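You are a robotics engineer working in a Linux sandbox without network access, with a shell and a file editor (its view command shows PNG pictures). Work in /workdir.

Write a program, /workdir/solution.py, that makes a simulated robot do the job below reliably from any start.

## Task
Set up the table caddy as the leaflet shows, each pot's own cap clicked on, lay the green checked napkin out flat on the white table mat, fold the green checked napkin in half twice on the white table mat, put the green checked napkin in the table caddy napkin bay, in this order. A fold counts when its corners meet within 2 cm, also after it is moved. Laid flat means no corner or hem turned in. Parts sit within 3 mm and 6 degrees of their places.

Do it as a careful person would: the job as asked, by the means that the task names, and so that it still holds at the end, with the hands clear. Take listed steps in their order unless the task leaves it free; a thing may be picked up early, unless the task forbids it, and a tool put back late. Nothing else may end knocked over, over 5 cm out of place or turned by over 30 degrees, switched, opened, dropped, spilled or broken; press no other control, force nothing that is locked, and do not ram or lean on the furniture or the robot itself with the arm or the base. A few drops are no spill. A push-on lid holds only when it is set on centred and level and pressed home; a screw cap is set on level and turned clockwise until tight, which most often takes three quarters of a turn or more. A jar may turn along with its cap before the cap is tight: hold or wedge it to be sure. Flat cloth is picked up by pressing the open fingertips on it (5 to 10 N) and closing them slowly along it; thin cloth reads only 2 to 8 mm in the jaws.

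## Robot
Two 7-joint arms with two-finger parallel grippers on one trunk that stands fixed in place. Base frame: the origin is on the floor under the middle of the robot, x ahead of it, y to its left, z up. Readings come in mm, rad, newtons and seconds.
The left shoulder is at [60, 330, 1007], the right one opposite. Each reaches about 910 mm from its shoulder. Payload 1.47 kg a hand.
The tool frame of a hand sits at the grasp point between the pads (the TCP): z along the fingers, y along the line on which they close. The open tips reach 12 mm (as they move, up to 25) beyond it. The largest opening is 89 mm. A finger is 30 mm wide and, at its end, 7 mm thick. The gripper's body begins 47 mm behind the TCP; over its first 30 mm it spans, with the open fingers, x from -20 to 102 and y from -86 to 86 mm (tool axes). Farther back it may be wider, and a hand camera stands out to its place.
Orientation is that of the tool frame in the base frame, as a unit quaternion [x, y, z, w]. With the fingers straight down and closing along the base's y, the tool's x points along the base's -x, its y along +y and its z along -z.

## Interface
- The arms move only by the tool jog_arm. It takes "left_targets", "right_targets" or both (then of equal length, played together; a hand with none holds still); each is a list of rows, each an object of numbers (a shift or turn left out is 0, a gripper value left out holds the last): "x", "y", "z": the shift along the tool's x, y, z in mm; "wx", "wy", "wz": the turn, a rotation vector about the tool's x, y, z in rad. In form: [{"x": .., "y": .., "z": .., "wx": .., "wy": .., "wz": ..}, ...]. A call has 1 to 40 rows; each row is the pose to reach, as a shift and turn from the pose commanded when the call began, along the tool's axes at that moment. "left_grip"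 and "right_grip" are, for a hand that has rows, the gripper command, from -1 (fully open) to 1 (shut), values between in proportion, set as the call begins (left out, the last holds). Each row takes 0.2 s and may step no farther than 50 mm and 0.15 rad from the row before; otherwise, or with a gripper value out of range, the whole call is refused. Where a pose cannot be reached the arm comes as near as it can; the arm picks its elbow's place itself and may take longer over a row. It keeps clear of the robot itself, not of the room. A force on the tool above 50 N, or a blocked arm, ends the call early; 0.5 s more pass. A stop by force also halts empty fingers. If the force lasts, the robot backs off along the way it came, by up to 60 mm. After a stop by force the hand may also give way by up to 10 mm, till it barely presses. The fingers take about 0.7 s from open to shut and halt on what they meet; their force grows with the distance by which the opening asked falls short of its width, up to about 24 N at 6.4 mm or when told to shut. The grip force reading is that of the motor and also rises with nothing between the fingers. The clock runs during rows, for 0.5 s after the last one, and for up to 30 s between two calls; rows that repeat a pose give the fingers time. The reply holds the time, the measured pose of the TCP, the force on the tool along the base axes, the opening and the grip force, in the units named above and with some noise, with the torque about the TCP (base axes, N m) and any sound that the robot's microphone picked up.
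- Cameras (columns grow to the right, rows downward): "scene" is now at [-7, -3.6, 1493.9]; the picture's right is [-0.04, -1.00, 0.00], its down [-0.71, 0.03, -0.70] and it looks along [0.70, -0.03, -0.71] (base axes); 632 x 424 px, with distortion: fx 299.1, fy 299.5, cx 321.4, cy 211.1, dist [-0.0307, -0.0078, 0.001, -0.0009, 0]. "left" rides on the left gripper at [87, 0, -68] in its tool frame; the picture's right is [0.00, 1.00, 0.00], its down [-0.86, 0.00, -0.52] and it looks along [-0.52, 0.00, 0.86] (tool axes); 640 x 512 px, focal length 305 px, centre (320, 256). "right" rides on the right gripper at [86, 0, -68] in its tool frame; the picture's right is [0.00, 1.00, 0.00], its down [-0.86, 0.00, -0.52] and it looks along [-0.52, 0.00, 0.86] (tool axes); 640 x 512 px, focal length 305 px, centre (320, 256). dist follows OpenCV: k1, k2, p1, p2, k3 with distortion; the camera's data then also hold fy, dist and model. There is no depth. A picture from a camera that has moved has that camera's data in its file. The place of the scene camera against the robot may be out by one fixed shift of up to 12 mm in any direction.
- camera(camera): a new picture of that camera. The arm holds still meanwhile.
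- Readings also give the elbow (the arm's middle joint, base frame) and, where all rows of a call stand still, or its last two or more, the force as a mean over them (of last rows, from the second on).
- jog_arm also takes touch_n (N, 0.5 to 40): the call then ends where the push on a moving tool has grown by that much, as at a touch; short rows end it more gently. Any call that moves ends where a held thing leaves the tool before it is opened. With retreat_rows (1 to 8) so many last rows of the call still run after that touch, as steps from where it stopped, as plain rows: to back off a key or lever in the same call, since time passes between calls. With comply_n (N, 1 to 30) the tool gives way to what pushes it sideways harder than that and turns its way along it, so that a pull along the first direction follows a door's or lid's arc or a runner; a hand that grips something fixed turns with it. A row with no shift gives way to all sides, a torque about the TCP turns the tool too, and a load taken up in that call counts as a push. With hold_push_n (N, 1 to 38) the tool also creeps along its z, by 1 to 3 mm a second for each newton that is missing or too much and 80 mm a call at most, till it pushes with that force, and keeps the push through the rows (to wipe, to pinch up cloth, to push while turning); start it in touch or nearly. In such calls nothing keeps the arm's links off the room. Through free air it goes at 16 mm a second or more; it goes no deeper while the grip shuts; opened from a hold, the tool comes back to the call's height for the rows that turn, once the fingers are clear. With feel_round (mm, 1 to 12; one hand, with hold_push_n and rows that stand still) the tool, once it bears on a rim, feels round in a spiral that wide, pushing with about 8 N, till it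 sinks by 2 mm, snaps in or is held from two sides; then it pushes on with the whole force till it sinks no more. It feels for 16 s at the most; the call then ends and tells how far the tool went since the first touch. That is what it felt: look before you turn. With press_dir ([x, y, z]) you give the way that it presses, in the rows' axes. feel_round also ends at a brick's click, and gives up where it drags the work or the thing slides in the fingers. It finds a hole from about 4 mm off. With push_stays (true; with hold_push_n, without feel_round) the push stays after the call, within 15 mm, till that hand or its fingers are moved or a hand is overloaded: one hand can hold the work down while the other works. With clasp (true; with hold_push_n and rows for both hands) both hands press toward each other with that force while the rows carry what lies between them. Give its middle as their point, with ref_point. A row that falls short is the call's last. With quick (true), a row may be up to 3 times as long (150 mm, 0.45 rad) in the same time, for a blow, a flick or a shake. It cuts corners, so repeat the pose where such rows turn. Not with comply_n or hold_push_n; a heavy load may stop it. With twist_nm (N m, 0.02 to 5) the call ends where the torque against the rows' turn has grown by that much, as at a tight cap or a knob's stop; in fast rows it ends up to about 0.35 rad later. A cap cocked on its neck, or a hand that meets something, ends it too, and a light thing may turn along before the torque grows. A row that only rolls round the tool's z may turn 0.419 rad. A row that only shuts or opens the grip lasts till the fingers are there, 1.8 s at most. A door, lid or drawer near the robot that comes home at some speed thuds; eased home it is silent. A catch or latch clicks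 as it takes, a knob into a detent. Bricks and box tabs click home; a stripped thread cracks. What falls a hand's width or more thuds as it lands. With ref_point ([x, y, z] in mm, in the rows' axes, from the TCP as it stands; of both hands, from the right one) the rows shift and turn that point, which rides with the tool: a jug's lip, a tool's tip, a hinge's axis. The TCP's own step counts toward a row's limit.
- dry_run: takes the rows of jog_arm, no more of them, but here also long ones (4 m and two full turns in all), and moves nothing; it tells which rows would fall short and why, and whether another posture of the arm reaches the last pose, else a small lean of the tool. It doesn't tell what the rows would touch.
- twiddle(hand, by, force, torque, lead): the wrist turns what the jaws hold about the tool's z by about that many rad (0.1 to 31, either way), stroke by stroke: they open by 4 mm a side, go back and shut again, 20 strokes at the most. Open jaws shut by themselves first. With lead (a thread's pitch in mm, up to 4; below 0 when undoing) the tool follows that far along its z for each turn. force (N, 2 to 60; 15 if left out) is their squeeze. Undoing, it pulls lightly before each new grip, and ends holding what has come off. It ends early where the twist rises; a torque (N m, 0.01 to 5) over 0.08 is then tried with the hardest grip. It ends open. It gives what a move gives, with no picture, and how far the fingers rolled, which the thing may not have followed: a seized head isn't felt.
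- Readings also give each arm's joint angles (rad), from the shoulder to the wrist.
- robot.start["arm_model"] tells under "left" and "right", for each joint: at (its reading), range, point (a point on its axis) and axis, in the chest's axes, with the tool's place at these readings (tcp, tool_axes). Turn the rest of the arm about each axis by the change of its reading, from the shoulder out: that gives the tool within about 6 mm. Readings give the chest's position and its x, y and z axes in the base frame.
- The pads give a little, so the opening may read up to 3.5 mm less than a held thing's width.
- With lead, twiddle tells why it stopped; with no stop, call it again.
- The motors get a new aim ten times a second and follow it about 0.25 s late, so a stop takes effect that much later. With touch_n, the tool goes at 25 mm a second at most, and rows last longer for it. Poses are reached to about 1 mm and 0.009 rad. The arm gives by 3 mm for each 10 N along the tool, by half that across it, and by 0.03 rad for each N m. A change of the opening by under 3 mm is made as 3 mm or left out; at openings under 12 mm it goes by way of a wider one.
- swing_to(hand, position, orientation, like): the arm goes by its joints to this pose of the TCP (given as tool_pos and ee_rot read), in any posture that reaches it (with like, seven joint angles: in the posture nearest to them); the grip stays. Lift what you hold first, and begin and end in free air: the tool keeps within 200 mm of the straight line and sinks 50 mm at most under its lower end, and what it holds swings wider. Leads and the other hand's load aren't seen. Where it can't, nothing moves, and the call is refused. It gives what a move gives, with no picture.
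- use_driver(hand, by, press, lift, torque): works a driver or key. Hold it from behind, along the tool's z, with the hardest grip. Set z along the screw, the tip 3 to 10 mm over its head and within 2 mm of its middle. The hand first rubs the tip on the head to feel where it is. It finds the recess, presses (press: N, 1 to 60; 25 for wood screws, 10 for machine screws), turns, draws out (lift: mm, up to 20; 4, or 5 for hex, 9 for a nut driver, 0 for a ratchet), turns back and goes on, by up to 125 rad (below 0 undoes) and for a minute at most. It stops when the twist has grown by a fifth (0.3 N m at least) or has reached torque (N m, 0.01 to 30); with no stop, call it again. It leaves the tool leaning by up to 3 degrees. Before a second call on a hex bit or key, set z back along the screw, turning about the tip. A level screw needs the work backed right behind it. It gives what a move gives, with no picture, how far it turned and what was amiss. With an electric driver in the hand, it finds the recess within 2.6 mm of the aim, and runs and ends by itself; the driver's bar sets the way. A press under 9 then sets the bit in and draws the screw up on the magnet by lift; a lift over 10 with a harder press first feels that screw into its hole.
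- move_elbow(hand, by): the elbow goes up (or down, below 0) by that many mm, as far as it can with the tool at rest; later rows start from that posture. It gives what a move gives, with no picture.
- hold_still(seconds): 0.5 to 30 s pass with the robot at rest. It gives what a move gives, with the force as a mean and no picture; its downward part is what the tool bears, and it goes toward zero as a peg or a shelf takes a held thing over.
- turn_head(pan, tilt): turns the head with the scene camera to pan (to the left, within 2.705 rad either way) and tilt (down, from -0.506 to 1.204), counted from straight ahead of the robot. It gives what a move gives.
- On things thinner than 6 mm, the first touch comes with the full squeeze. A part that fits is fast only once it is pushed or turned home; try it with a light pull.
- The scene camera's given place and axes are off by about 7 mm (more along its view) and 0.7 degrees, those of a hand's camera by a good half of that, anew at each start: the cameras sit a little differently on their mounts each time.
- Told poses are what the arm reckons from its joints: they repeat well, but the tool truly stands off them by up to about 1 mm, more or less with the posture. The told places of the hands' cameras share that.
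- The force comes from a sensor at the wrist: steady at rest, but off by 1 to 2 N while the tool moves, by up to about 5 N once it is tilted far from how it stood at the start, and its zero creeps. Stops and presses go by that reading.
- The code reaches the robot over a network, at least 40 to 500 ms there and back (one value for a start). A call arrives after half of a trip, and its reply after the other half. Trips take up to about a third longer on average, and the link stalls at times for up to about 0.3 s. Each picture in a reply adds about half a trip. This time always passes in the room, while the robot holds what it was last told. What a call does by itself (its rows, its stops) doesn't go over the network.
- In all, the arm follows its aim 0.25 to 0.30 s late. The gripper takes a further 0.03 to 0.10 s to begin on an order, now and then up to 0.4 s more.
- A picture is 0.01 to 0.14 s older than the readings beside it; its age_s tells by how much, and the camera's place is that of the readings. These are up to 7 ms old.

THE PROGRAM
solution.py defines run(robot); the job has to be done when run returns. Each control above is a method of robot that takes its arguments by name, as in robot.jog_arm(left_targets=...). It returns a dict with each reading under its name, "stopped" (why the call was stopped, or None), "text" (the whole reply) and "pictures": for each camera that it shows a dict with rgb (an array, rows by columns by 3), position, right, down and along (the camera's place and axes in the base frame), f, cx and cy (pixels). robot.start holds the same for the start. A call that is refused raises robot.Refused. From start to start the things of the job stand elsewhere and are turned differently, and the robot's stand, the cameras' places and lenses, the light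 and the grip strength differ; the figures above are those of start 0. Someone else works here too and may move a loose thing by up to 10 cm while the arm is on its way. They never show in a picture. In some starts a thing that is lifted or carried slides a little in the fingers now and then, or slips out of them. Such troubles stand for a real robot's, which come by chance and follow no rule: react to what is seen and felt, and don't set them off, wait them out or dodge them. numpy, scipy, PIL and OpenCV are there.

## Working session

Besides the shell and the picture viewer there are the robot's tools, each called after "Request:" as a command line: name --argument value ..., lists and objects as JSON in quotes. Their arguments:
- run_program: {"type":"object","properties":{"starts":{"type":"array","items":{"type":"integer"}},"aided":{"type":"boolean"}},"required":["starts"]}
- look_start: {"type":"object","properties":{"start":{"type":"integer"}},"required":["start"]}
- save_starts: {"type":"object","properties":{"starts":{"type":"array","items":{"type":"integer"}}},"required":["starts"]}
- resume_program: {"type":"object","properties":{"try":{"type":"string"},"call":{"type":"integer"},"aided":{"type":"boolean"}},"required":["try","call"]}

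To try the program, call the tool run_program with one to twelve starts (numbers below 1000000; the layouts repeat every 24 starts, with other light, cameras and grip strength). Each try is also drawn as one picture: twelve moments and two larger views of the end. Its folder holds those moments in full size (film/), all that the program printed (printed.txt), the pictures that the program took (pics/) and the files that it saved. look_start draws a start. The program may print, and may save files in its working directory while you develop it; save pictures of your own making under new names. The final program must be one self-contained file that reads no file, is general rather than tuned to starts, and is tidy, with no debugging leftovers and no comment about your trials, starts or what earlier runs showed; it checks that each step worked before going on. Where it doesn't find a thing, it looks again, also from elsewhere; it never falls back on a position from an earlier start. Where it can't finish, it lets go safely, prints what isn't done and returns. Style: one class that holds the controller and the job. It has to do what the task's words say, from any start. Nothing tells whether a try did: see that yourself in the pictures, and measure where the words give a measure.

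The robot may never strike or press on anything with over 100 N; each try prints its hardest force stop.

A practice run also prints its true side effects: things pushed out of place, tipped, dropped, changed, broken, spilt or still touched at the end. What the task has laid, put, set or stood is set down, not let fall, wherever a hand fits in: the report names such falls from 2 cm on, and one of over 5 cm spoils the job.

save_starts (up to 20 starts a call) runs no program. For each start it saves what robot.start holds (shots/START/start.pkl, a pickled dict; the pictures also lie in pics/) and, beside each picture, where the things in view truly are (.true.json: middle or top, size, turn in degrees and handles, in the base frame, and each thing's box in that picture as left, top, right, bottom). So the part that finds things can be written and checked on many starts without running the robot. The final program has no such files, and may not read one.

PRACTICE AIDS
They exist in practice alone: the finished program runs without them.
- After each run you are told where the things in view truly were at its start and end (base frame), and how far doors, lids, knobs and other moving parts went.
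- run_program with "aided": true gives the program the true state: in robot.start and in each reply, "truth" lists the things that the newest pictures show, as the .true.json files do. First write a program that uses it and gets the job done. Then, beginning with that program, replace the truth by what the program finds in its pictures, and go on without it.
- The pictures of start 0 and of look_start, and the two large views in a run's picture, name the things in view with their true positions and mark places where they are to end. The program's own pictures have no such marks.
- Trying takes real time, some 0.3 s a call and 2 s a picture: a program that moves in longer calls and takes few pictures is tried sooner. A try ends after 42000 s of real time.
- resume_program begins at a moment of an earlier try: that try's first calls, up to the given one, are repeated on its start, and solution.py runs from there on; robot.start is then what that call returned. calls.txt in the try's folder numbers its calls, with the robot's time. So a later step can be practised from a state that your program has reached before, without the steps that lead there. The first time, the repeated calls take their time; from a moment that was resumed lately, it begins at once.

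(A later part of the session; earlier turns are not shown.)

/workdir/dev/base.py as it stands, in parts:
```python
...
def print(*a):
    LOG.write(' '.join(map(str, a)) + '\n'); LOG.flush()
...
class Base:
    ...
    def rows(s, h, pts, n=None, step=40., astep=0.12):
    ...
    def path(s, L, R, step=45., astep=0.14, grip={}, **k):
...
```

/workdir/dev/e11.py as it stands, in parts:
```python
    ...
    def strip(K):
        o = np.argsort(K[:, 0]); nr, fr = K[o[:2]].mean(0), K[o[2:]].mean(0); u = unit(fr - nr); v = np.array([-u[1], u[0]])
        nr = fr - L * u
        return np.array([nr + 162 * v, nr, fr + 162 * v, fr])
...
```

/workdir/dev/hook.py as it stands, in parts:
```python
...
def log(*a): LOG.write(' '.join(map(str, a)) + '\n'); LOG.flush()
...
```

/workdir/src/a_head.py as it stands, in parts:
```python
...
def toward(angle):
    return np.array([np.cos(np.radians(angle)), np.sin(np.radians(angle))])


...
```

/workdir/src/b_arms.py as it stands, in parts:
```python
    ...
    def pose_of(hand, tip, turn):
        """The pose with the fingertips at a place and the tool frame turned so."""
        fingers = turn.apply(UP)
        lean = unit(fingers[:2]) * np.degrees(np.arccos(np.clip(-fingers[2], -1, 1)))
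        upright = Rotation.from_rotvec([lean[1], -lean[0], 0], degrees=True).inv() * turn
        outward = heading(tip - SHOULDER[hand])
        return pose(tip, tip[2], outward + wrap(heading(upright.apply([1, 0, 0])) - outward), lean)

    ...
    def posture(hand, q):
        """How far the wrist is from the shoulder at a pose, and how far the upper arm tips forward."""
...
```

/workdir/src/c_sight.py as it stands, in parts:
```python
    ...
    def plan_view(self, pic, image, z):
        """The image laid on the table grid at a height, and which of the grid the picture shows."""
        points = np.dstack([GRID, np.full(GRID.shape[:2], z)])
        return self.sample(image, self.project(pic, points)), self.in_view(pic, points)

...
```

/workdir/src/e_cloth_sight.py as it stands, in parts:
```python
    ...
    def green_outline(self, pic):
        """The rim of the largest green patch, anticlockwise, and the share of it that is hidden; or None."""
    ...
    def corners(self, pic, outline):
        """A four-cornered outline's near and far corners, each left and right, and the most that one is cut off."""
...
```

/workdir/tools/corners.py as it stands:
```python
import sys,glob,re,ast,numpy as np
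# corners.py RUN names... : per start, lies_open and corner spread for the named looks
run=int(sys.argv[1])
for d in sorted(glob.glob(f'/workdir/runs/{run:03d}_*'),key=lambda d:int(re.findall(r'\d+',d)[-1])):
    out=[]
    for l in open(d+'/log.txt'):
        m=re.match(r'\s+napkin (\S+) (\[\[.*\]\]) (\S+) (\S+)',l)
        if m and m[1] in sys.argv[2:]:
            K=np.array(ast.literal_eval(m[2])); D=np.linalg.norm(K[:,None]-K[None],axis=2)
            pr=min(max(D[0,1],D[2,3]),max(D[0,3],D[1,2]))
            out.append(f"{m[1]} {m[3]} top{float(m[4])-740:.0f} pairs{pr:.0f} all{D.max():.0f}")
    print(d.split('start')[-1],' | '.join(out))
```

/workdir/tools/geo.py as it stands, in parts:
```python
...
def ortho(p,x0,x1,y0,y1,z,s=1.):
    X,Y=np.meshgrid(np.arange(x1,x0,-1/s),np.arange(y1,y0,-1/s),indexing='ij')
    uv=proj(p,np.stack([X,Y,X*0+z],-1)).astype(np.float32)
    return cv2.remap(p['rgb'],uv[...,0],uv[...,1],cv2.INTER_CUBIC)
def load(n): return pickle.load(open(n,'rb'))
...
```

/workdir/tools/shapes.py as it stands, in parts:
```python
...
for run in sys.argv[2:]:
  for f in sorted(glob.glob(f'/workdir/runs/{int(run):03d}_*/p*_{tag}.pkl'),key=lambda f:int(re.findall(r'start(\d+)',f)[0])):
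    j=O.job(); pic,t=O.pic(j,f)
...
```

```bash
cd /workdir && cat > tools/kites.py <<'E'
import sys,glob,re,numpy as np,cv2
sys.path.insert(0,'/workdir/tools'); import offline as O
out=[]
for run in sys.argv[1:]:
  for d in glob.glob(f'/workdir/runs/{int(run):03d}_*'):
    fs=sorted(glob.glob(d+'/p[0-9]*.pkl'))
    for i,f in enumerate(fs):
      if f.endswith('_kite.pkl'):
        nx=[g for g in fs[i+1:] if 'look_down' not in g][:2]
        j=O.job(); pic,t=O.pic(j,f); o,h=j.green_outline(pic)
        ls=[l for l in open(d+'/log.txt')]
        k=[n for n,l in enumerate(ls) if f.split('/')[-1][:-4] in l][0]
        L=np.array(eval([m for l in ls[:k] for m in re.findall(r' l(\[[^\]]*\])',l)][-1]))[:2]
        out.append((int(np.linalg.norm(o-L,axis=1).max()),int(cv2.contourArea(o.astype(np.float32))/333**2*100),d[15:].replace('_start','/'),'ok' if len(nx)>1 and 'laid' in nx[1] else 'RETRY'))
print(sorted(out))
E
python3 tools/kites.py 24 25 26; grep -h TROUBLE runs/02[456]_*/log.txt
```

```text
[(329, 44, '26/11', 'ok'), (349, 35, '25/23', 'ok'), (349, 40, '24/11', 'RETRY'), (358, 37, '25/23', 'RETRY'), (382, 31, '25/20', 'ok'), (385, 37, '26/7', 'ok'), (385, 45, '26/2', 'ok'), (386, 35, '26/3', 'ok'), (386, 39, '24/3', 'RETRY'), (386, 46, '24/5', 'RETRY'), (387, 42, '26/10', 'ok'), (388, 43, '25/18', 'ok'), (388, 43, '26/1', 'ok'), (388, 44, '26/8', 'ok'), (388, 48, '24/1', 'RETRY'), (390, 42, '25/22', 'ok'), (390, 44, '25/16', 'ok'), (392, 41, '25/19', 'ok'), (393, 45, '26/9', 'ok'), (394, 42, '24/9', 'RETRY'), (397, 42, '25/14', 'ok'), (398, 50, '26/4', 'ok'), (399, 41, '24/7', 'RETRY'), (399, 45, '24/2', 'RETRY'), (400, 43, '26/5', 'ok'), (400, 45, '24/10', 'RETRY'), (401, 39, '24/8', 'RETRY'), (401, 48, '24/4', 'RETRY'), (403, 50, '26/6', 'ok'), (406, 52, '25/21',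 'ok'), (408, 48, '25/12', 'ok'), (410, 46, '25/15', 'ok'), (413, 45, '26/0', 'ok'), (414, 49, '26/0', 'RETRY'), (415, 50, '25/17', 'ok'), (418, 56, '24/6', 'RETRY'), (420, 48, '24/0', 'RETRY'), (421, 50, '25/13', 'ok')]
   TROUBLE the napkin is out of reach
   TROUBLE the napkin is not in the fingers
```

```bash
cd /workdir && cat > /tmp/v.py <<'E'
import sys,glob,numpy as np,cv2,pickle
sys.path.insert(0,'/workdir/tools'); import offline as O
from geo import ortho
ims=[]
box=(630,860,-70,170); sc=1.6
for r in ['025_start15','025_start12','026_start11','026_start6','026_start1','026_start7','025_start17','025_start14']:
    f=glob.glob(f'/workdir/runs/{r}/p*_fold2.pkl')[0]
    j=O.job(); pic,t=O.pic(j,f); o,h=j.green_outline(pic); C,cut=j.corners(pic,o)
    c=ortho(pickle.load(open(f,'rb'))['pic'],*box,743,sc)[:,:,::-1].copy()
    P=lambda q:(int((box[3]-q[1])*sc),int((box[1]-q[0])*sc))
    for q in t['own_corners']: cv2.circle(c,P(q),3,(0,0,255),-1)
    for q in C.reshape(-1,2): cv2.circle(c,P(q),4,(255,0,0),1)
    for q in o[::3]: cv2.circle(c,P(q),1,(0,255,255),-1)
    cv2.putText(c,r[1:],(4,16),0,0.55,(0,0,0),1); ims.append(c)
cv2.imwrite('/workdir/view/a.png',np.vstack([np.hstack(ims[:4]),np.hstack(ims[4:])]))
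E
python3 /tmp/v.py
```

```text
(no output)
```

View /workdir/view/a.png

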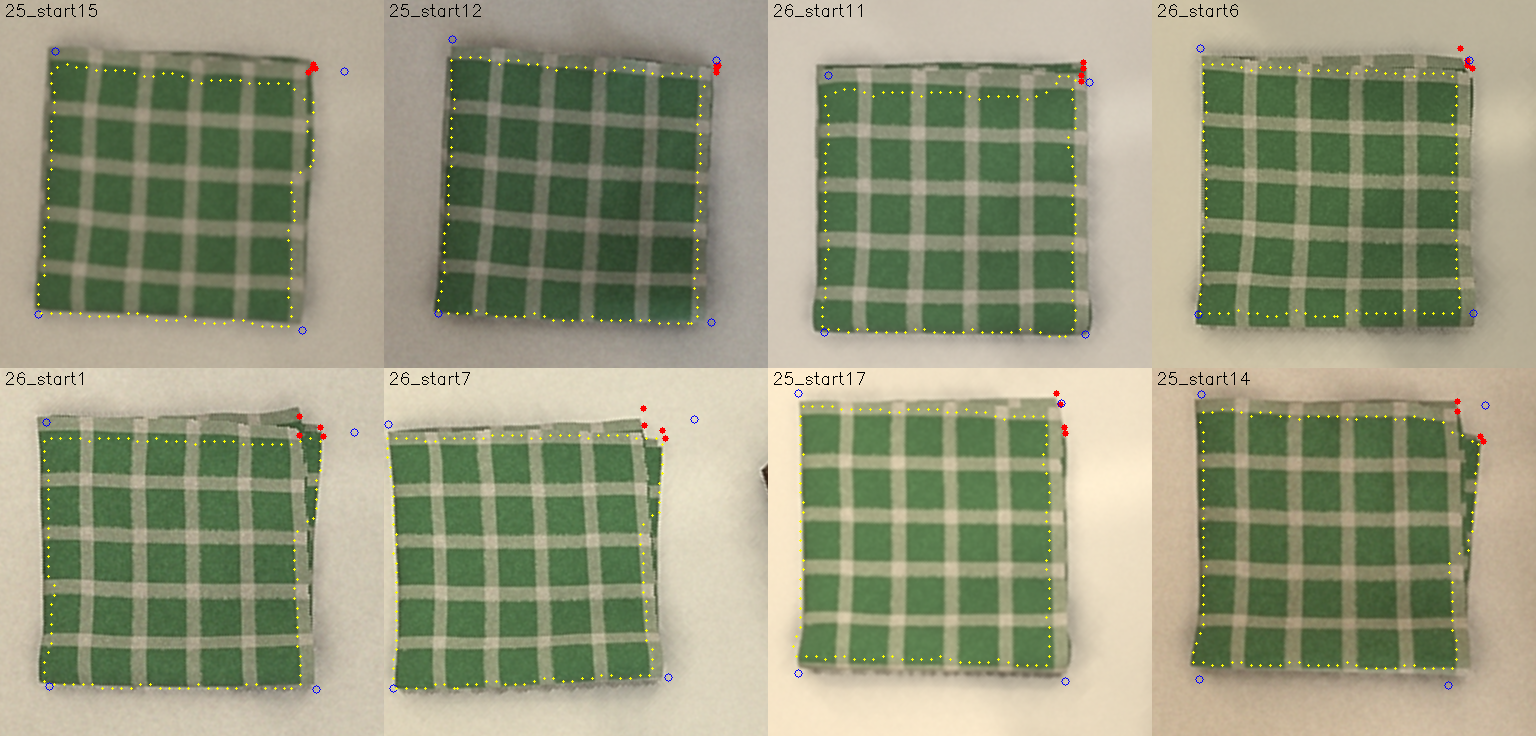

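```bash
cd /workdir && python3 tools/multi.py 26_0_1_3_4_6_7_9_11 4 1.1 560,920,-400,-60 end && python3 tools/corners.py 26 end
```

```text
0 end 0.26 top19 pairs3 all5
1 end 0.26 top19 pairs10 all13
2 end 0.27 top25 pairs110 all118
3 end 0.25 top36 pairs30 all30
4 end 0.27 top23 pairs9 all13
5 end 0.26 top22 pairs3 all4
6 end 0.26 top18 pairs5 all6
7 end 0.27 top26 pairs11 all15
8 end 0.26 top40 pairs9 all17
9 end 0.25 top37 pairs30 all37
10 end 0.21 top59 pairs31 all64
11 end 0.26 top33 pairs4 all13
```

View /workdir/view/a.png

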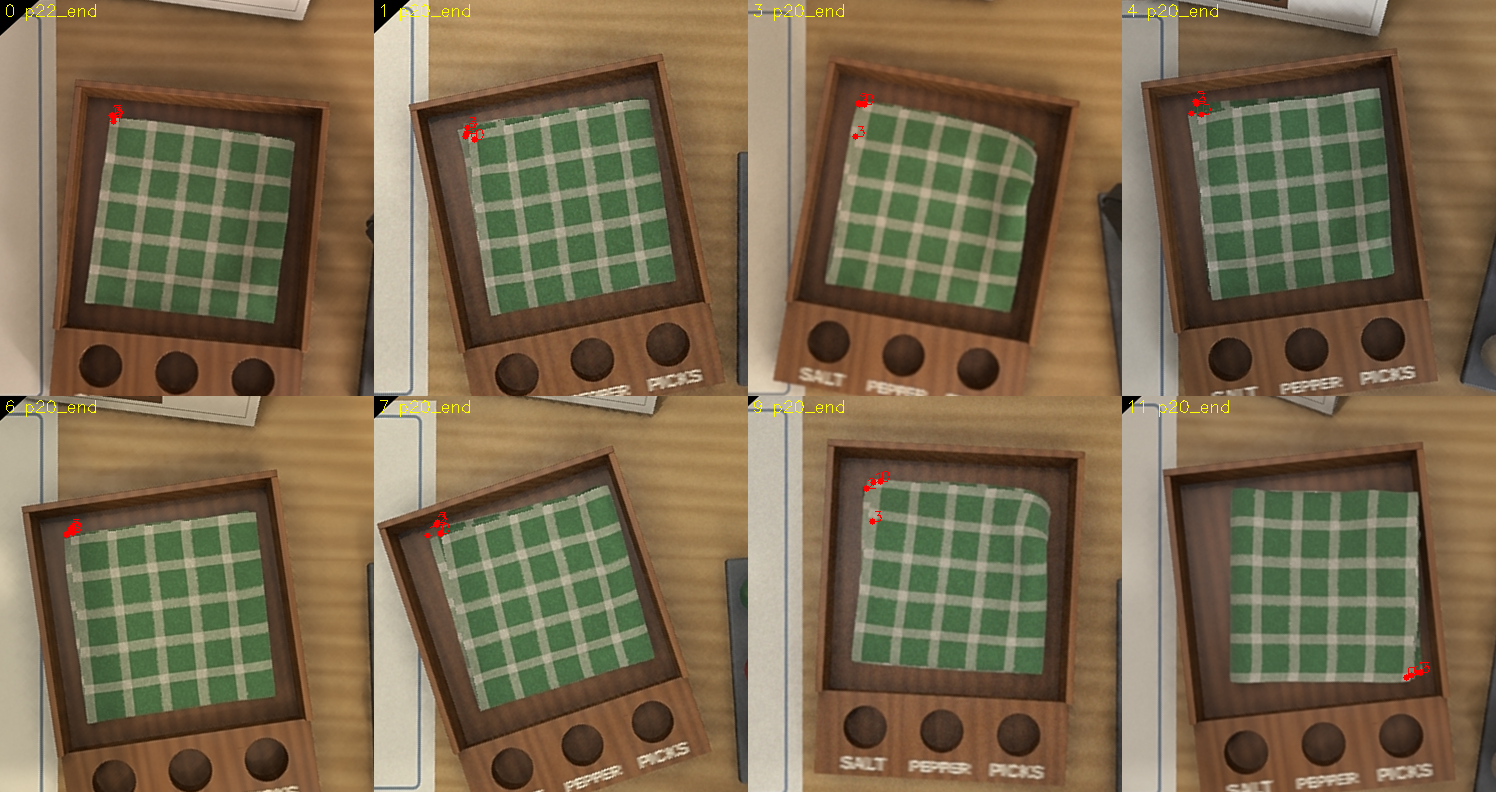

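```bash
cd /workdir && cat > /tmp/v.py <<'E'
import sys,glob,numpy as np,cv2,pickle,re
sys.path.insert(0,'/workdir/tools'); import offline as O
from geo import ortho
GRID=O.G['GRID']
def whole(j,pic,o,z=745):
    plan,shown=j.plan_view(pic,pic['log'][...,1]-pic['log'][...,0],z)
    m=np.zeros(plan.shape,np.uint8); cv2.fillPoly(m,[np.rint((o-GRID[0,0])/2).astype(np.int32)[:,::-1]],1)
    d=cv2.distanceTransform(1-m,cv2.DIST_L2,3)*2
    bg=np.median(plan[(d>14)&(d<22)&shown]); st=np.percentile(plan[m>0],12)
    w=((plan>(bg+st)/2)&(d<16))|(m>0)
    w=cv2.morphologyEx(w.astype(np.uint8),cv2.MORPH_CLOSE,np.ones((5,5)))
    w=cv2.morphologyEx(w,cv2.MORPH_OPEN,np.ones((3,3)))
    rim=max(cv2.findContours(w,cv2.RETR_EXTERNAL,cv2.CHAIN_APPROX_NONE)[0],key=cv2.contourArea)
    return GRID[rim[:,0,1],rim[:,0,0]],bg,st
tag=sys.argv[1]; rows=[]
for run in sys.argv[2:]:
  for f in glob.glob(f'/workdir/runs/{int(run):03d}_*/p*_{tag}.pkl'):
    j=O.job(); pic,t=O.pic(j,f)
    try: o,h=j.green_outline(pic)
    except Exception: continue
    w,bg,st=whole(j,pic,o,752 if tag=='end' else 745)
    K=np.array(t['own_corners'])[:,:2]; D=np.linalg.norm(K[:,None]-K[None],axis=2)
    key={'flat':333-min(D[i,(i+1)%4] for i in range(4)),'fold1':min(max(D[0,1],D[2,3]),max(D[0,3],D[1,2]))}.get(tag,D.max())
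    r=cv2.minAreaRect(w.astype(np.float32)); b=sorted(r[1]); cut=[int(np.linalg.norm(w-c,axis=1).min()) for c in cv2.boxPoints(r)]
    rows.append((key,f"{f[15:26].replace('_start','/').strip('/p'):6s}{key:4.0f} box {b[0]:.0f} {b[1]:.0f} fill {cv2.contourArea(w.astype(np.float32))/b[0]/b[1]:.2f} cut {sorted(cut)} bg {bg:.2f} st {st:.2f}"))
for k,r in sorted(rows): print(r)
E
python3 /tmp/v.py fold2 24 25 26; echo; python3 /tmp/v.py end 24 26
```

```text
25/12    4 box 170 171 fill 0.95 cut [3, 4, 4, 13] bg -0.04 st 0.03
25/18    5 box 165 169 fill 0.94 cut [2, 4, 6, 8] bg -0.08 st -0.02
25/15    6 box 167 171 fill 0.94 cut [3, 5, 6, 9] bg -0.06 st 0.01
26/5     6 box 168 169 fill 0.95 cut [3, 3, 3, 8] bg -0.10 st -0.03
26/0     6 box 169 170 fill 0.95 cut [2, 2, 6, 6] bg -0.10 st -0.03
26/10    6 box 166 169 fill 0.95 cut [4, 5, 5, 6] bg -0.10 st -0.03
25/22    6 box 166 169 fill 0.94 cut [2, 4, 5, 11] bg -0.04 st 0.02
24/0     8 box 169 170 fill 0.95 cut [4, 4, 5, 6] bg -0.10 st -0.03
26/3     9 box 165 168 fill 0.95 cut [3, 4, 4, 7] bg -0.09 st -0.03
25/21   10 box 168 170 fill 0.94 cut [4, 4, 4, 6] bg -0.06 st 0.01
26/8    10 box 170 170 fill 0.95 cut [2, 2, 6, 8] bg 0.00 st 0.07
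24/5    12 box 167 170 fill 0.96 cut [3, 5, 5, 6] bg -0.10 st -0.03
26/11   12 box 164 168 fill 0.95 cut [2, 4, 4, 6] bg -0.05 st 0.03
25/19   12 box 168 170 fill 0.95 cut [3, 3, 4, 9] bg -0.09 st -0.03
24/3    13 box 170 171 fill 0.94 cut [3, 4, 5, 6] bg -0.09 st -0.03
24/7    14 box 170 173 fill 0.96 cut [3, 4, 5, 6] bg -0.04 st 0.03
26/6    15 box 168 172 fill 0.94 cut [2, 4, 5, 10] bg -0.04 st 0.03
26/9    15 box 168 170 fill 0.95 cut [4, 5, 7, 8] bg -0.04 st 0.03
24/6    16 box 169 172 fill 0.95 cut [4, 4, 5, 5] bg -0.05 st 0.02
24/2    16 box 168 170 fill 0.95 cut [2, 4, 4, 8] bg -0.05 st 0.02
24/4    17 box 171 173 fill 0.94 cut [3, 4, 6, 8] bg -0.03 st 0.04
24/8    19 box 168 170 fill 0.96 cut [2, 2, 2, 6] bg 0.00 st 0.07
26/1    20 box 170 174 fill 0.93 cut [4, 4, 7, 10] bg -0.04 st 0.02
25/13   21 box 172 172 fill 0.91 cut [3, 4, 7, 11] bg -0.03 st 0.03
25/23   23 box 164 176 fill 0.92 cut [2, 7, 8, 8] bg -0.08 st -0.02
24/1    23 box 168 172 fill 0.95 cut [3, 4, 4, 5] bg -0.04 st 0.02
26/4    23 box 169 178 fill 0.93 cut [5, 6, 9, 12] bg -0.03 st 0.04
26/7    24 box 172 174 fill 0.92 cut [2, 7, 8, 14] bg -0.04 st 0.03
25/20   24 box 169 174 fill 0.94 cut [2, 3, 7, 13] bg -0.03 st 0.04
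24/11   24 box 168 170 fill 0.95 cut [2, 4, 4, 7] bg -0.05 st 0.02
25/16   24 box 166 174 fill 0.95 cut [2, 4, 7, 12] bg -0.04 st 0.03
26/2    24 box 170 174 fill 0.92 cut [4, 5, 8, 13] bg -0.05 st 0.02
25/17   26 box 170 170 fill 0.94 cut [4, 4, 6, 10] bg -0.06 st 0.01
25/14   30 box 169 177 fill 0.93 cut [3, 5, 7, 16] bg -0.09 st -0.02

26/5     4 box 170 175 fill 0.93 cut [2, 4, 7, 8] bg -0.36 st -0.04
26/0     5 box 170 173 fill 0.95 cut [1, 3, 4, 6] bg -0.36 st -0.03
24/0     6 box 169 170 fill 0.96 cut [3, 4, 4, 4] bg -0.36 st -0.03
24/3     6 box 170 171 fill 0.96 cut [2, 3, 4, 6] bg -0.37 st -0.02
26/6     6 box 169 174 fill 0.95 cut [2, 5, 6, 7] bg -0.28 st 0.02
24/4    10 box 171 172 fill 0.95 cut [1, 6, 7, 7] bg -0.28 st 0.05
26/1    13 box 171 171 fill 0.95 cut [3, 5, 5, 7] bg -0.30 st 0.02
26/11   13 box 164 168 fill 0.97 cut [2, 2, 5, 7] bg -0.29 st 0.02
26/4    13 box 172 177 fill 0.93 cut [3, 5, 7, 10] bg -0.28 st 0.04
26/7    15 box 174 174 fill 0.94 cut [3, 8, 8, 9] bg -0.27 st 0.03
26/8    16 box 172 177 fill 0.93 cut [6, 7, 7, 11] bg -0.20 st 0.07
26/3    30 box 168 173 fill 0.94 cut [2, 5, 7, 16] bg -0.37 st -0.02
24/11   33 box 170 181 fill 0.94 cut [4, 4, 5, 6] bg -0.32 st 0.02
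24/6    36 box 171 183 fill 0.88 cut [4, 13, 14, 23] bg -0.29 st 0.01
24/5    36 box 167 170 fill 0.95 cut [2, 3, 8, 15] bg -0.33 st -0.03
26/9    37 box 167 171 fill 0.95 cut [3, 3, 6, 14] bg -0.27 st 0.03
24/7    46 box 185 190 fill 0.86 cut [10, 19, 23, 27] bg -0.29 st 0.03
24/8    47 box 166 184 fill 0.92 cut [6, 10, 11, 12] bg -0.24 st 0.06
26/10   58 box 178 190 fill 0.83 cut [14, 14, 14, 34] bg -0.29 st -0.03
26/2   118 box 177 181 fill 0.91 cut [7, 8, 9, 15] bg -0.30 st 0.02
24/1   228 box 172 297 fill 0.63 cut [15, 48, 63, 78] bg -0.27 st 0.02
24/2   228 box 179 287 fill 0.67 cut [24, 37, 61, 73] bg -0.29 st 0.01
```

```bash
cd /workdir && cat > /tmp/w.py <<'E'
import sys,glob,numpy as np,cv2,pickle,re
sys.path.insert(0,'/workdir/tools'); import offline as O
from geo import ortho
GRID=O.G['GRID']
def whole(j,pic,o,z=743,pc=60,pi=15):
    plan,shown=j.plan_view(pic,pic['log'][...,1]-pic['log'][...,0],z)
    m=np.zeros(plan.shape,np.uint8); cv2.fillPoly(m,[np.rint((o-GRID[0,0])/2).astype(np.int32)[:,::-1]],1)
    d=cv2.distanceTransform(1-m,cv2.DIST_L2,3)*2
    bg=np.percentile(plan[(d>14)&(d<22)&shown],pc); st=np.percentile(plan[m>0],pi)
    w=((plan>(bg+st)/2)&(d<16)&shown)|(m>0)
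    w=cv2.morphologyEx(w.astype(np.uint8),cv2.MORPH_OPEN,np.ones((2,2)))
    w=cv2.morphologyEx(w,cv2.MORPH_CLOSE,np.ones((6,6)))
    w=cv2.morphologyEx(w,cv2.MORPH_OPEN,np.ones((3,3)))
    rim=max(cv2.findContours(w,cv2.RETR_EXTERNAL,cv2.CHAIN_APPROX_NONE)[0],key=cv2.contourArea)
    return GRID[rim[:,0,1],rim[:,0,0]]
def whole(j,pic,o,z=743,pc=60,pi=15):
    plan,shown=j.plan_view(pic,pic['log'][...,1]-pic['log'][...,0],z)
    m=np.zeros(plan.shape,np.uint8); cv2.fillPoly(m,[np.rint((o-GRID[0,0])/2).astype(np.int32)[:,::-1]],1)
    d=cv2.distanceTransform(1-m,cv2.DIST_L2,3)*2
    bg=np.percentile(plan[(d>14)&(d<22)&shown],pc); st=np.percentile(plan[m>0],pi)
    w=((plan>(bg+st)/2)&(d<16)&shown)|(m>0)
    w=cv2.morphologyEx(w.astype(np.uint8),cv2.MORPH_OPEN,np.ones((3,3)))
    w=cv2.morphologyEx(w,cv2.MORPH_CLOSE,np.ones((7,7)))
    rim=max(cv2.findContours(w,cv2.RETR_EXTERNAL,cv2.CHAIN_APPROX_NONE)[0],key=cv2.contourArea)
    return GRID[rim[:,0,1],rim[:,0,0]]
if __name__=='__main__':
  for tag in sys.argv[1].split(','):
    E=[[],[]]; info=[]
    for run in sys.argv[2:]:
      for f in sorted(glob.glob(f'/workdir/runs/{int(run):03d}_*/p*_{tag}.pkl')):
        j=O.job(); pic,t=O.pic(j,f); o,h=j.green_outline(pic); K=np.array(t['own_corners'])[:,:2]
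        C0,cut0=j.corners(pic,o); j.has_stripe=lambda *a:False; C1,cut1=j.corners(pic,whole(j,pic,o))
        idx={'flat':[0,1,2,3],'laid':[2,3],'fold1':[2,3],'turned':[1,3],'edge2':[3],'fold2':[3],'edge':[3]}[tag]
        if tag=='fold1' and K[:,0].mean()<C0[...,0].mean(): idx=[0,1]
        for e,C in zip(E,(C0,C1)):
            c=C.reshape(4,2)[idx]; D=np.linalg.norm(c[:,None]-K[None],axis=2)
            e.append([c[i]-K[D[i]<max(35,D[i].min()+1)].mean(0) for i in range(len(idx))])
        if tag=='flat': info.append((int(min(np.linalg.norm(K-np.roll(K,1,0),axis=1))),int(cut0.max()),int(cut1.max())))
    for n,e in zip(('old','new'),E):
        e=np.array(e); print(tag,n,'mean',e.mean(0).round(1).tolist(),'sd',e.std(0).round(1).tolist(),'max',np.abs(e-e.mean(0)).max().round(1))
    if info: print(sorted(info))
E
python3 /tmp/w.py flat,laid,fold1,turned,edge2,fold2 25 26
```

```text
flat old mean [[-0.2, -1.3], [-2.4, -2.5], [-1.6, -1.9], [1.3, -4.5]] sd [[1.4, 2.0], [1.6, 1.3], [1.6, 2.0], [6.3, 6.3]] max 19.3
flat new mean [[3.1, 0.3], [0.3, -0.9], [1.0, 2.1], [3.0, -1.3]] sd [[1.6, 2.2], [1.3, 3.1], [3.4, 3.5], [6.1, 5.7]] max 16.6
[(308, 14, 15), (310, 11, 15), (313, 10, 14), (319, 3, 7), (321, 2, 9), (321, 4, 3), (322, 3, 8), (323, 2, 9), (323, 6, 9), (324, 3, 9), (324, 5, 6), (324, 5, 8), (325, 2, 7), (325, 3, 8), (325, 3, 10), (325, 4, 7), (325, 7, 9), (326, 3, 7), (326, 4, 8), (326, 5, 6), (327, 3, 8), (327, 4, 7), (327, 4, 8), (332, 4, 7)]
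laid old mean [[-1.5, -1.7], [0.5, -4.4]] sd [[1.6, 2.1], [6.5, 6.7]] max 18.7
laid new mean [[0.2, -0.3], [2.8, -1.5]] sd [[1.6, 2.4], [5.8, 6.5]] max 18.6
fold1 old mean [[-0.1, 0.2], [1.7, -4.1]] sd [[1.7, 2.8], [4.0, 3.0]] max 9.8
fold1 new mean [[1.5, 0.3], [4.1, 1.6]] sd [[1.6, 2.2], [4.1, 4.0]] max 11.6
turned old mean [[-5.1, -2.1], [-1.1, -0.3]] sd [[3.4, 4.1], [2.2, 1.4]] max 10.4
turned new mean [[-0.2, -4.1], [0.8, -2.1]] sd [[3.1, 4.4], [1.9, 1.5]] max 9.5
edge2 old mean [[-0.6, -0.5]] sd [[2.0, 1.3]] max 5.8
edge2 new mean [[1.5, -2.0]] sd [[2.7, 1.4]] max 6.4
fold2 old mean [[3.1, -7.8]] sd [[6.4, 8.4]] max 18.5
fold2 new mean [[5.8, -6.0]] sd [[4.2, 4.4]] max 8.8
```

```bash
cd /workdir && cat > tools/caddymoves.py <<'E'
import sys,glob,pickle,re,numpy as np,json
for run in sys.argv[1:]:
  for d in sorted(glob.glob(f'/workdir/runs/{int(run):03d}_*'),key=lambda d:int(re.findall(r'\d+',d)[-1])):
    s=int(re.findall(r'\d+',d)[-1]); last={}; out=[]
    for f in sorted(glob.glob(d+'/p[0-9]*.pkl'),key=lambda f:int(re.findall(r'/p(\d+)',f)[-1])):
        for t in pickle.load(open(f,'rb')).get('truth') or []:
            p=t.get('middle') or t.get('top')
            if p is None or 'napkin' in t['name'] and 'own_corners' in t: continue
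            if t['name'] in last and np.linalg.norm(np.array(p[:2])-last[t['name']])>12: out.append((f.split('/')[-1][:-4],t['name'][:18],last[t['name']].round().tolist(),np.round(p[:2]).tolist()))
            last[t['name']]=np.array(p[:2])
    if out: print(d[14:],out[:4])
E
python3 tools/caddymoves.py 9 10 12 18 19 23 24 25 26
```

```text
009_start2 [('p08_drag', 'table caddy napkin', [762.0, -231.0], [668.0, -242.0])]
012_start3 [('p04_flat', 'table caddy napkin', [733.0, -225.0], [798.0, -224.0]), ('p08_hang3', 'table caddy napkin', [798.0, -224.0], [794.0, -211.0])]
026_start10 [('p19_Sput_in_bay', 'table caddy napkin', [740.0, -222.0], [750.0, -268.0])]
```

```bash
cd /workdir && cat > /tmp/c.py <<'E'
import sys,glob,pickle,re,numpy as np,json
for s in range(24):
    try: T=json.load(open(f'shots/{s}/pics/000_scene.true.json'))['things']
    except Exception: continue
    T0={t['name']:np.array((t.get('middle') or t.get('top'))[:2]) for t in T if t.get('middle') or t.get('top')}
    out=[]
    for d in sorted(glob.glob(f'/workdir/runs/*_start{s}')):
        fs=sorted(glob.glob(d+'/p[0-9]*.pkl'),key=lambda f:int(re.findall(r'/p(\d+)',f)[-1]))
        for f in fs:
            try: tr=pickle.load(open(f,'rb')).get('truth') or []
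            except Exception: continue
            m=[(t['name'][:16],(np.array((t.get('middle') or t.get('top'))[:2])-T0[t['name']]).round().tolist()) for t in tr if t['name'] in T0 and 'caddy' in t['name'] and np.linalg.norm(np.array((t.get('middle') or t.get('top'))[:2])-T0[t['name']])>12]
            if m: out.append((d[14:17],f.split('/')[-1][:-4],m[0])); break
    print(s,[v.round().tolist() for k,v in T0.items() if 'bay' in k],out)
E
python3 /tmp/c.py; ls runs | sed 's/_start.*//' | uniq -c | tr '\n' ' '
```

```text
0 [[721.0, -233.0]] []
1 [[728.0, -233.0]] []
2 [[762.0, -231.0]] [('009', 'p08_drag', ('table caddy napk', [-94.0, -11.0]))]
3 [[733.0, -225.0]] [('012', 'p04_flat', ('table caddy napk', [65.0, 1.0]))]
4 [[746.0, -210.0]] []
5 [[766.0, -250.0]] []
6 [[725.0, -213.0]] []
7 [[733.0, -208.0]] []
8 [[758.0, -224.0]] []
9 [[756.0, -245.0]] []
10 [[740.0, -222.0]] [('026', 'p19_Sput_in_bay', ('table caddy napk', [10.0, -46.0]))]
11 [[744.0, -229.0]] []
12 [[738.0, -261.0]] []
13 [[729.0, -249.0]] []
14 [[731.0, -216.0]] []
15 [[737.0, -226.0]] []
16 [[764.0, -223.0]] []
17 [[720.0, -226.0]] []
18 [[764.0, -244.0]] []
19 [[727.0, -242.0]] []
20 [[771.0, -232.0]] []
21 [[756.0, -237.0]] []
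22 [[739.0, -225.0]] []
23 [[752.0, -263.0]] []
      1 004       1 005       2 006       6 007       6 008      10 009      12 010      12 011      12 012       1 013       1 014       8 015       4 016       3 017      12 018       8 019       8 020       3 021      12 022      10 023      12 024      12 025      12 026 
```

```bash
cd /workdir && cat > /tmp/r.py <<'E'
import sys,numpy as np
sys.path.insert(0,'/workdir/tools'); import offline as O
from scipy.spatial.transform import Rotation
G=O.G; j=O.job(); pose=G['pose']; toward=G['toward']
def over(bay,inward,offset,z,tilt,splay):
    turn=Rotation.from_euler('xyz',[splay,tilt,inward-90],degrees=True)*Rotation.from_euler('xz',[180,90],degrees=True)
    return j.pose_of('right',np.r_[bay+offset*toward(inward+90),z],turn)
for bay in ((640,-230),(720,-226),(746,-210),(771,-232),(820,-230),(870,-230)):
  for inward in (-15,0,19):
    r=[]
    for splay in (5,15,25,35):
        r.append([int(j.posture('right',over(np.array(bay,float),inward,*w,splay))[0]) for w in ((190,1000,0),)+G['BAY_WAY'][::2]+G['BAY_WAY'][-1:]])
    print(bay,inward,r)
print(over(np.array((740,-230.)),0,-56,768,28,15))
E
python3 /tmp/r.py; grep -h "put_in_bay r" runs/026_start{3,9,5,8}/log.txt | cut -c1-90
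```

```text
(640, -230) -15 [[649, 682, 566, 455, 439], [611, 648, 530, 416, 398], [575, 617, 498, 384, 365], [541, 588, 471, 363, 342]]
(640, -230) 0 [[608, 625, 536, 480, 486], [564, 584, 493, 436, 441], [522, 547, 454, 398, 402], [481, 512, 422, 368, 371]]
(640, -230) 19 [[552, 543, 496, 517, 547], [504, 496, 448, 471, 503], [456, 452, 404, 429, 462], [411, 412, 366, 393, 427]]
(720, -226) -15 [[718, 752, 641, 535, 518], [679, 716, 604, 496, 477], [642, 683, 571, 464, 444], [607, 654, 544, 442, 420]]
(720, -226) 0 [[675, 691, 611, 560, 565], [631, 650, 567, 516, 520], [588, 611, 528, 478, 481], [547, 576, 495, 448, 450]]
(720, -226) 19 [[618, 607, 570, 597, 625], [569, 560, 523, 551, 581], [522, 515, 479, 509, 541], [477, 475, 441, 473, 505]]
(746, -210) -15 [[746, 781, 671, 561, 543], [708, 746, 634, 523, 502], [670, 713, 601, 491, 469], [636, 684, 574, 469, 446]]
(746, -210) 0 [[704, 721, 640, 587, 589], [659, 680, 597, 543, 544], [616, 641, 558, 504, 505], [576, 606, 526, 475, 475]]
(746, -210) 19 [[646, 636, 600, 623, 650], [597, 589, 552, 577, 605], [550, 544, 509, 535, 564], [505, 504, 471, 499, 529]]
(771, -232) -15 [[760, 793, 687, 586, 570], [720, 757, 649, 546, 528], [682, 723, 616, 514, 494], [647, 692, 588, 491, 470]]
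(771, -232) 0 [[717, 731, 656, 611, 616], [671, 689, 612, 567, 571], [628, 649, 573, 528, 532], [587, 614, 540, 498, 500]]
(771, -232) 19 [[658, 645, 616, 648, 677], [609, 597, 568, 602, 633], [562, 553, 525, 560, 592], [517, 512, 487, 524, 556]]
(820, -230) -15 [[804, 837, 734, 635, 618], [764, 800, 696, 595, 577], [725, 765, 662, 563, 543], [690, 735, 634, 539, 518]]
(820, -230) 0 [[760, 774, 703, 660, 665], [714, 731, 659, 616, 620], [671, 691, 619, 577, 580], [630, 656, 586, 546, 549]]
(820, -230) 19 [[701, 687, 662, 697, 725], [652, 639, 615, 651, 681], [605, 594, 572, 609, 640], [561, 554, 534, 573, 604]]
(870, -230) -15 [[849, 881, 782, 685, 668], [808, 844, 743, 645, 627], [769, 809, 709, 612, 593], [734, 778, 680, 588, 568]]
(870, -230) 0 [[804, 818, 750, 710, 714], [758, 774, 706, 666, 670], [714, 734, 667, 627, 630], [674, 698, 633, 596, 598]]
(870, -230) 19 [[744, 729, 710, 747, 775], [696, 682, 663, 701, 731], [649, 637, 619, 659, 690], [605, 597, 582, 623, 653]]
[ 740.  -286.   768.    -3.8   15.6   27.3]
#108 t=254 move<put_in_bay r[757,-98,985,-10,13,7] w=3.2 Fz=-0.6 e=-219
#110 t=260 move<put_in_bay r[723,-279,768,-9,0,29] w=3.2 Fz=-0.8 e=-310
#111 t=262 move<put_in_bay r[720,-297,880,-9,0,28] w=30.4 Fz=-1.2 e=-323
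#108 t=294 move<put_in_bay r[762,-116,987,-3,13,6] w=3.2 Fz=-0.3 e=-223
#110 t=301 move<put_in_bay r[754,-300,768,-1,-2,28] w=3.2 Fz=0.5 e=-347
#111 t=305 move<put_in_bay r[753,-317,879,-2,1,28] w=30.4 Fz=0.4 e=-350
#109 t=267 move<put_in_bay r[769,-119,984,0,14,6] w=3.1 Fz=0.3 e=-230
#111 t=273 move<put_in_bay r[769,-304,769,1,1,28] w=3.1 Fz=-0.1 e=-347
#112 t=276 move<put_in_bay r[768,-321,880,1,4,28] w=30.0 Fz=-0.1 e=-354
#108 t=271 move<put_in_bay r[741,-95,985,8,11,5] w=4.1 Fz=0.0 e=-216
#110 t=277 move<put_in_bay r[766,-278,769,10,0,28] w=4.1 Fz=1.6 e=-334
#111 t=280 move<put_in_bay r[769,-293,879,9,3,27] w=29.9 Fz=0.8 e=-340
```

```bash
cd /workdir && cat > /tmp/r.py <<'E'
import sys,numpy as np,json
sys.path.insert(0,'/workdir/tools'); import offline as O
from scipy.spatial.transform import Rotation
G=O.G; j=O.job(); pose=G['pose']; toward=G['toward']
def over(bay,inward,offset,z,tilt,splay):
    turn=Rotation.from_euler('xyz',[splay,tilt,inward-90],degrees=True)*Rotation.from_euler('xz',[180,90],degrees=True)
    return j.pose_of('right',np.r_[bay+offset*toward(inward+90),z],turn)
W=((190,980,20),(270,925,25),(250,895,25),(170,860,25),(90,815,28),(20,790,28),(-56,768,28))
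for s in range(24):
    T=json.load(open(f'shots/{s}/pics/000_scene.true.json'))['things']
    b=[t for t in T if 'bay' in t['name']][0]; c=[t for t in T if t['name']=='table caddy'][0]
    bay=np.array((b.get('middle') or b.get('top'))[:2]); inward=G['heading'](bay-np.array((c.get('middle') or c.get('top'))[:2]))
    print(s,bay,round(inward),[[int(j.posture('right',over(bay,inward,*w,sp))[0]) for w in W[:5]] for sp in (16,26)])
E
python3 /tmp/r.py
```

```text
Traceback (most recent call last):
  File "/tmp/r.py", line 11, in <module>
    b=[t for t in T if 'bay' in t['name']][0]; c=[t for t in T if t['name']=='table caddy'][0]
                                                 ~~~~~~~~~~~~~~~~~~~~~~~~~~~~~~~~~~~~~~~~~~^^^
IndexError: list index out of range
```

```bash
cd /workdir && python3 - <<'E'
import json
for t in json.load(open('shots/3/pics/000_scene.true.json'))['things']:
    if 'caddy' in t['name']: print({k:v for k,v in t.items() if k!='box'})
E
```

```text
{'name': 'wooden table caddy', 'centre': [700.0, -219.0, 756.0], 'size': [216.0, 284.0, 32.0], 'yaw': -100.0, 'tilt': 0, 'foot_top_z': [740.0, 772.0]}
{'name': 'table caddy napkin bay', 'top': [733.0, -225.0, 746.0], 'size': [200.0, 202.0], 'yaw': -100.0}
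```

```bash
cd /workdir && sed -i "s/; c=\[t for t in T if t\['name'\]=='table caddy'\]\[0\]//; s/inward=G\['heading'\].*/inward=b['yaw']+90/" /tmp/r.py && python3 /tmp/r.py
```

```text
0 [ 721. -233.] -6 [[592, 602, 587, 549, 517], [554, 570, 555, 515, 483]]
1 [ 728. -233.] 12 [[563, 553, 544, 530, 530], [518, 513, 503, 489, 488]]
2 [ 762. -231.] -8 [[633, 646, 631, 592, 558], [596, 614, 600, 558, 524]]
3 [ 733. -225.] -10 [[613, 628, 612, 569, 530], [577, 598, 582, 537, 498]]
4 [ 746. -210.] 7 [[595, 594, 582, 560, 548], [553, 556, 545, 521, 509]]
5 [ 766. -250.] -1 [[617, 621, 608, 580, 560], [576, 585, 573, 543, 523]]
6 [ 725. -213.] 8 [[574, 571, 559, 538, 527], [531, 532, 521, 498, 487]]
7 [ 733. -208.] 19 [[563, 547, 539, 534, 542], [517, 504, 497, 491, 500]]
8 [ 758. -224.] 8 [[600, 596, 585, 566, 558], [556, 557, 546, 526, 518]]
9 [ 756. -245.] -3 [[614, 620, 607, 575, 551], [574, 585, 572, 538, 514]]
10 [ 740. -222.] -1 [[602, 608, 595, 562, 538], [562, 573, 560, 526, 501]]
11 [ 744. -229.] 6 [[590, 587, 576, 554, 543], [547, 549, 538, 515, 504]]
12 [ 738. -261.] -3 [[593, 598, 584, 553, 531], [552, 562, 549, 517, 494]]
13 [ 729. -249.] 1 [[580, 582, 569, 542, 524], [538, 545, 533, 504, 486]]
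14 [ 731. -216.] 6 [[582, 581, 569, 545, 532], [539, 543, 532, 507, 493]]
15 [ 737. -226.] -6 [[608, 619, 604, 566, 534], [570, 587, 572, 532, 500]]
16 [ 764. -223.] -12 [[646, 663, 647, 602, 561], [611, 634, 618, 571, 530]]
17 [ 720. -226.] -14 [[610, 628, 611, 563, 518], [576, 600, 584, 533, 488]]
18 [ 764. -244.] -1 [[617, 621, 609, 580, 559], [576, 586, 573, 543, 522]]
19 [ 727. -242.] -15 [[613, 632, 615, 566, 522], [579, 603, 587, 537, 492]]
20 [ 771. -232.] -9 [[643, 657, 642, 602, 567], [606, 625, 611, 569, 533]]
21 [ 756. -237.] -5 [[620, 629, 615, 580, 551], [581, 596, 582, 545, 516]]
22 [ 739. -225.] -2 [[602, 609, 595, 562, 536], [562, 575, 561, 526, 500]]
23 [ 752. -263.] 1 [[597, 597, 586, 561, 546], [555, 560, 549, 523, 507]]
```

```bash
cd /workdir && python3 /tmp/v.py fold1 23 24 25 26 | cut -c1-60 | awk 'NR%3==1 || NR>30'; python3 tools/shapes.py fold1 23 24 | tail -14
```

```text
24/0     2 box 170 332 fill 0.95 cut [2, 5, 6, 8] bg -0.10 s
26/0     2 box 172 332 fill 0.95 cut [2, 4, 6, 10] bg -0.10 
24/7     4 box 168 330 fill 0.96 cut [2, 3, 5, 8] bg -0.04 s
26/11    4 box 168 330 fill 0.94 cut [3, 6, 6, 9] bg -0.05 s
25/21    4 box 173 333 fill 0.93 cut [5, 6, 8, 11] bg -0.06 
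26/3     5 box 168 330 fill 0.95 cut [3, 5, 5, 6] bg -0.09 s
24/6     6 box 176 334 fill 0.91 cut [2, 4, 10, 15] bg -0.05
25/12    6 box 169 335 fill 0.95 cut [3, 5, 6, 6] bg -0.04 s
26/7     7 box 174 335 fill 0.92 cut [5, 7, 9, 13] bg -0.04 
25/14    8 box 171 334 fill 0.94 cut [4, 6, 7, 7] bg -0.10 s
24/1    13 box 166 332 fill 0.97 cut [2, 4, 6, 11] bg -0.04 
26/9    14 box 170 332 fill 0.95 cut [2, 6, 6, 14] bg -0.04 
25/20   17 box 170 333 fill 0.95 cut [3, 4, 6, 15] bg -0.03 
25/16   20 box 170 332 fill 0.94 cut [4, 7, 7, 16] bg -0.04 
23/24   26 box 168 352 fill 0.94 cut [3, 4, 9, 16] bg -0.03 
23/29   30 box 192 339 fill 0.86 cut [1, 7, 15, 39] bg -0.10
23/25   39 box 172 354 fill 0.87 cut [7, 17, 19, 29] bg -0.1
23/32   48 box 156 350 fill 0.90 cut [2, 4, 10, 20] bg -0.04
23/28   51 box 163 353 fill 0.90 cut [3, 13, 13, 16] bg -0.0
23/30   53 box 160 347 fill 0.91 cut [5, 8, 8, 13] bg -0.08 
23/26   54 box 162 354 fill 0.89 cut [6, 10, 12, 18] bg -0.0
23/33   57 box 165 349 fill 0.92 cut [2, 10, 13, 15] bg -0.0
23/27   64 box 179 341 fill 0.90 cut [6, 8, 17, 31] bg -0.06
24/2   pairs 4 | w [339 342] l [162 162] cut [2 4 4 1] box [163 326] fill 0.95
24/11  pairs 5 | w [331 334] l [161 161] cut [1 3 2 3] box [162 324] fill 0.96
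24/6   pairs 6 | w [332 336] l [164 164] cut [3 2 2 3] box [164 326] fill 0.96
24/8   pairs 6 | w [333 337] l [162 159] cut [3 1 3 3] box [162 324] fill 0.97
24/1   pairs 13 | w [331 331] l [170 170] cut [2 0 1 7] box [161 324] fill 0.97
23/24  pairs 26 | w [344 326] l [174 177] cut [2 3 9 1] box [159 338] fill 0.94
23/29  pairs 30 | w [344 320] l [147 164] cut [3 3 4 6] box [171 333] fill 0.91
23/25  pairs 39 | w [345 321] l [171 165] cut [ 1  4 12  3] box [167 336] fill 0.87
23/32  pairs 48 | w [342 320] l [150 165] cut [3 1 5 1] box [154 335] fill 0.89
23/28  pairs 51 | w [345 340] l [157 162] cut [ 3  3  1 14] box [159 336] fill 0.91
23/30  pairs 53 | w [347 330] l [149 159] cut [2 1 8 2] box [158 341] fill 0.89
23/26  pairs 54 | w [345 332] l [149 156] cut [0 2 8 2] box [158 340] fill 0.91
23/33  pairs 57 | w [344 332] l [147 160] cut [1 3 4 3] box [163 336] fill 0.90
23/27  pairs 64 | w [340 329] l [162 156] cut [ 2  2  3 11] box [177 333] fill 0.88
```

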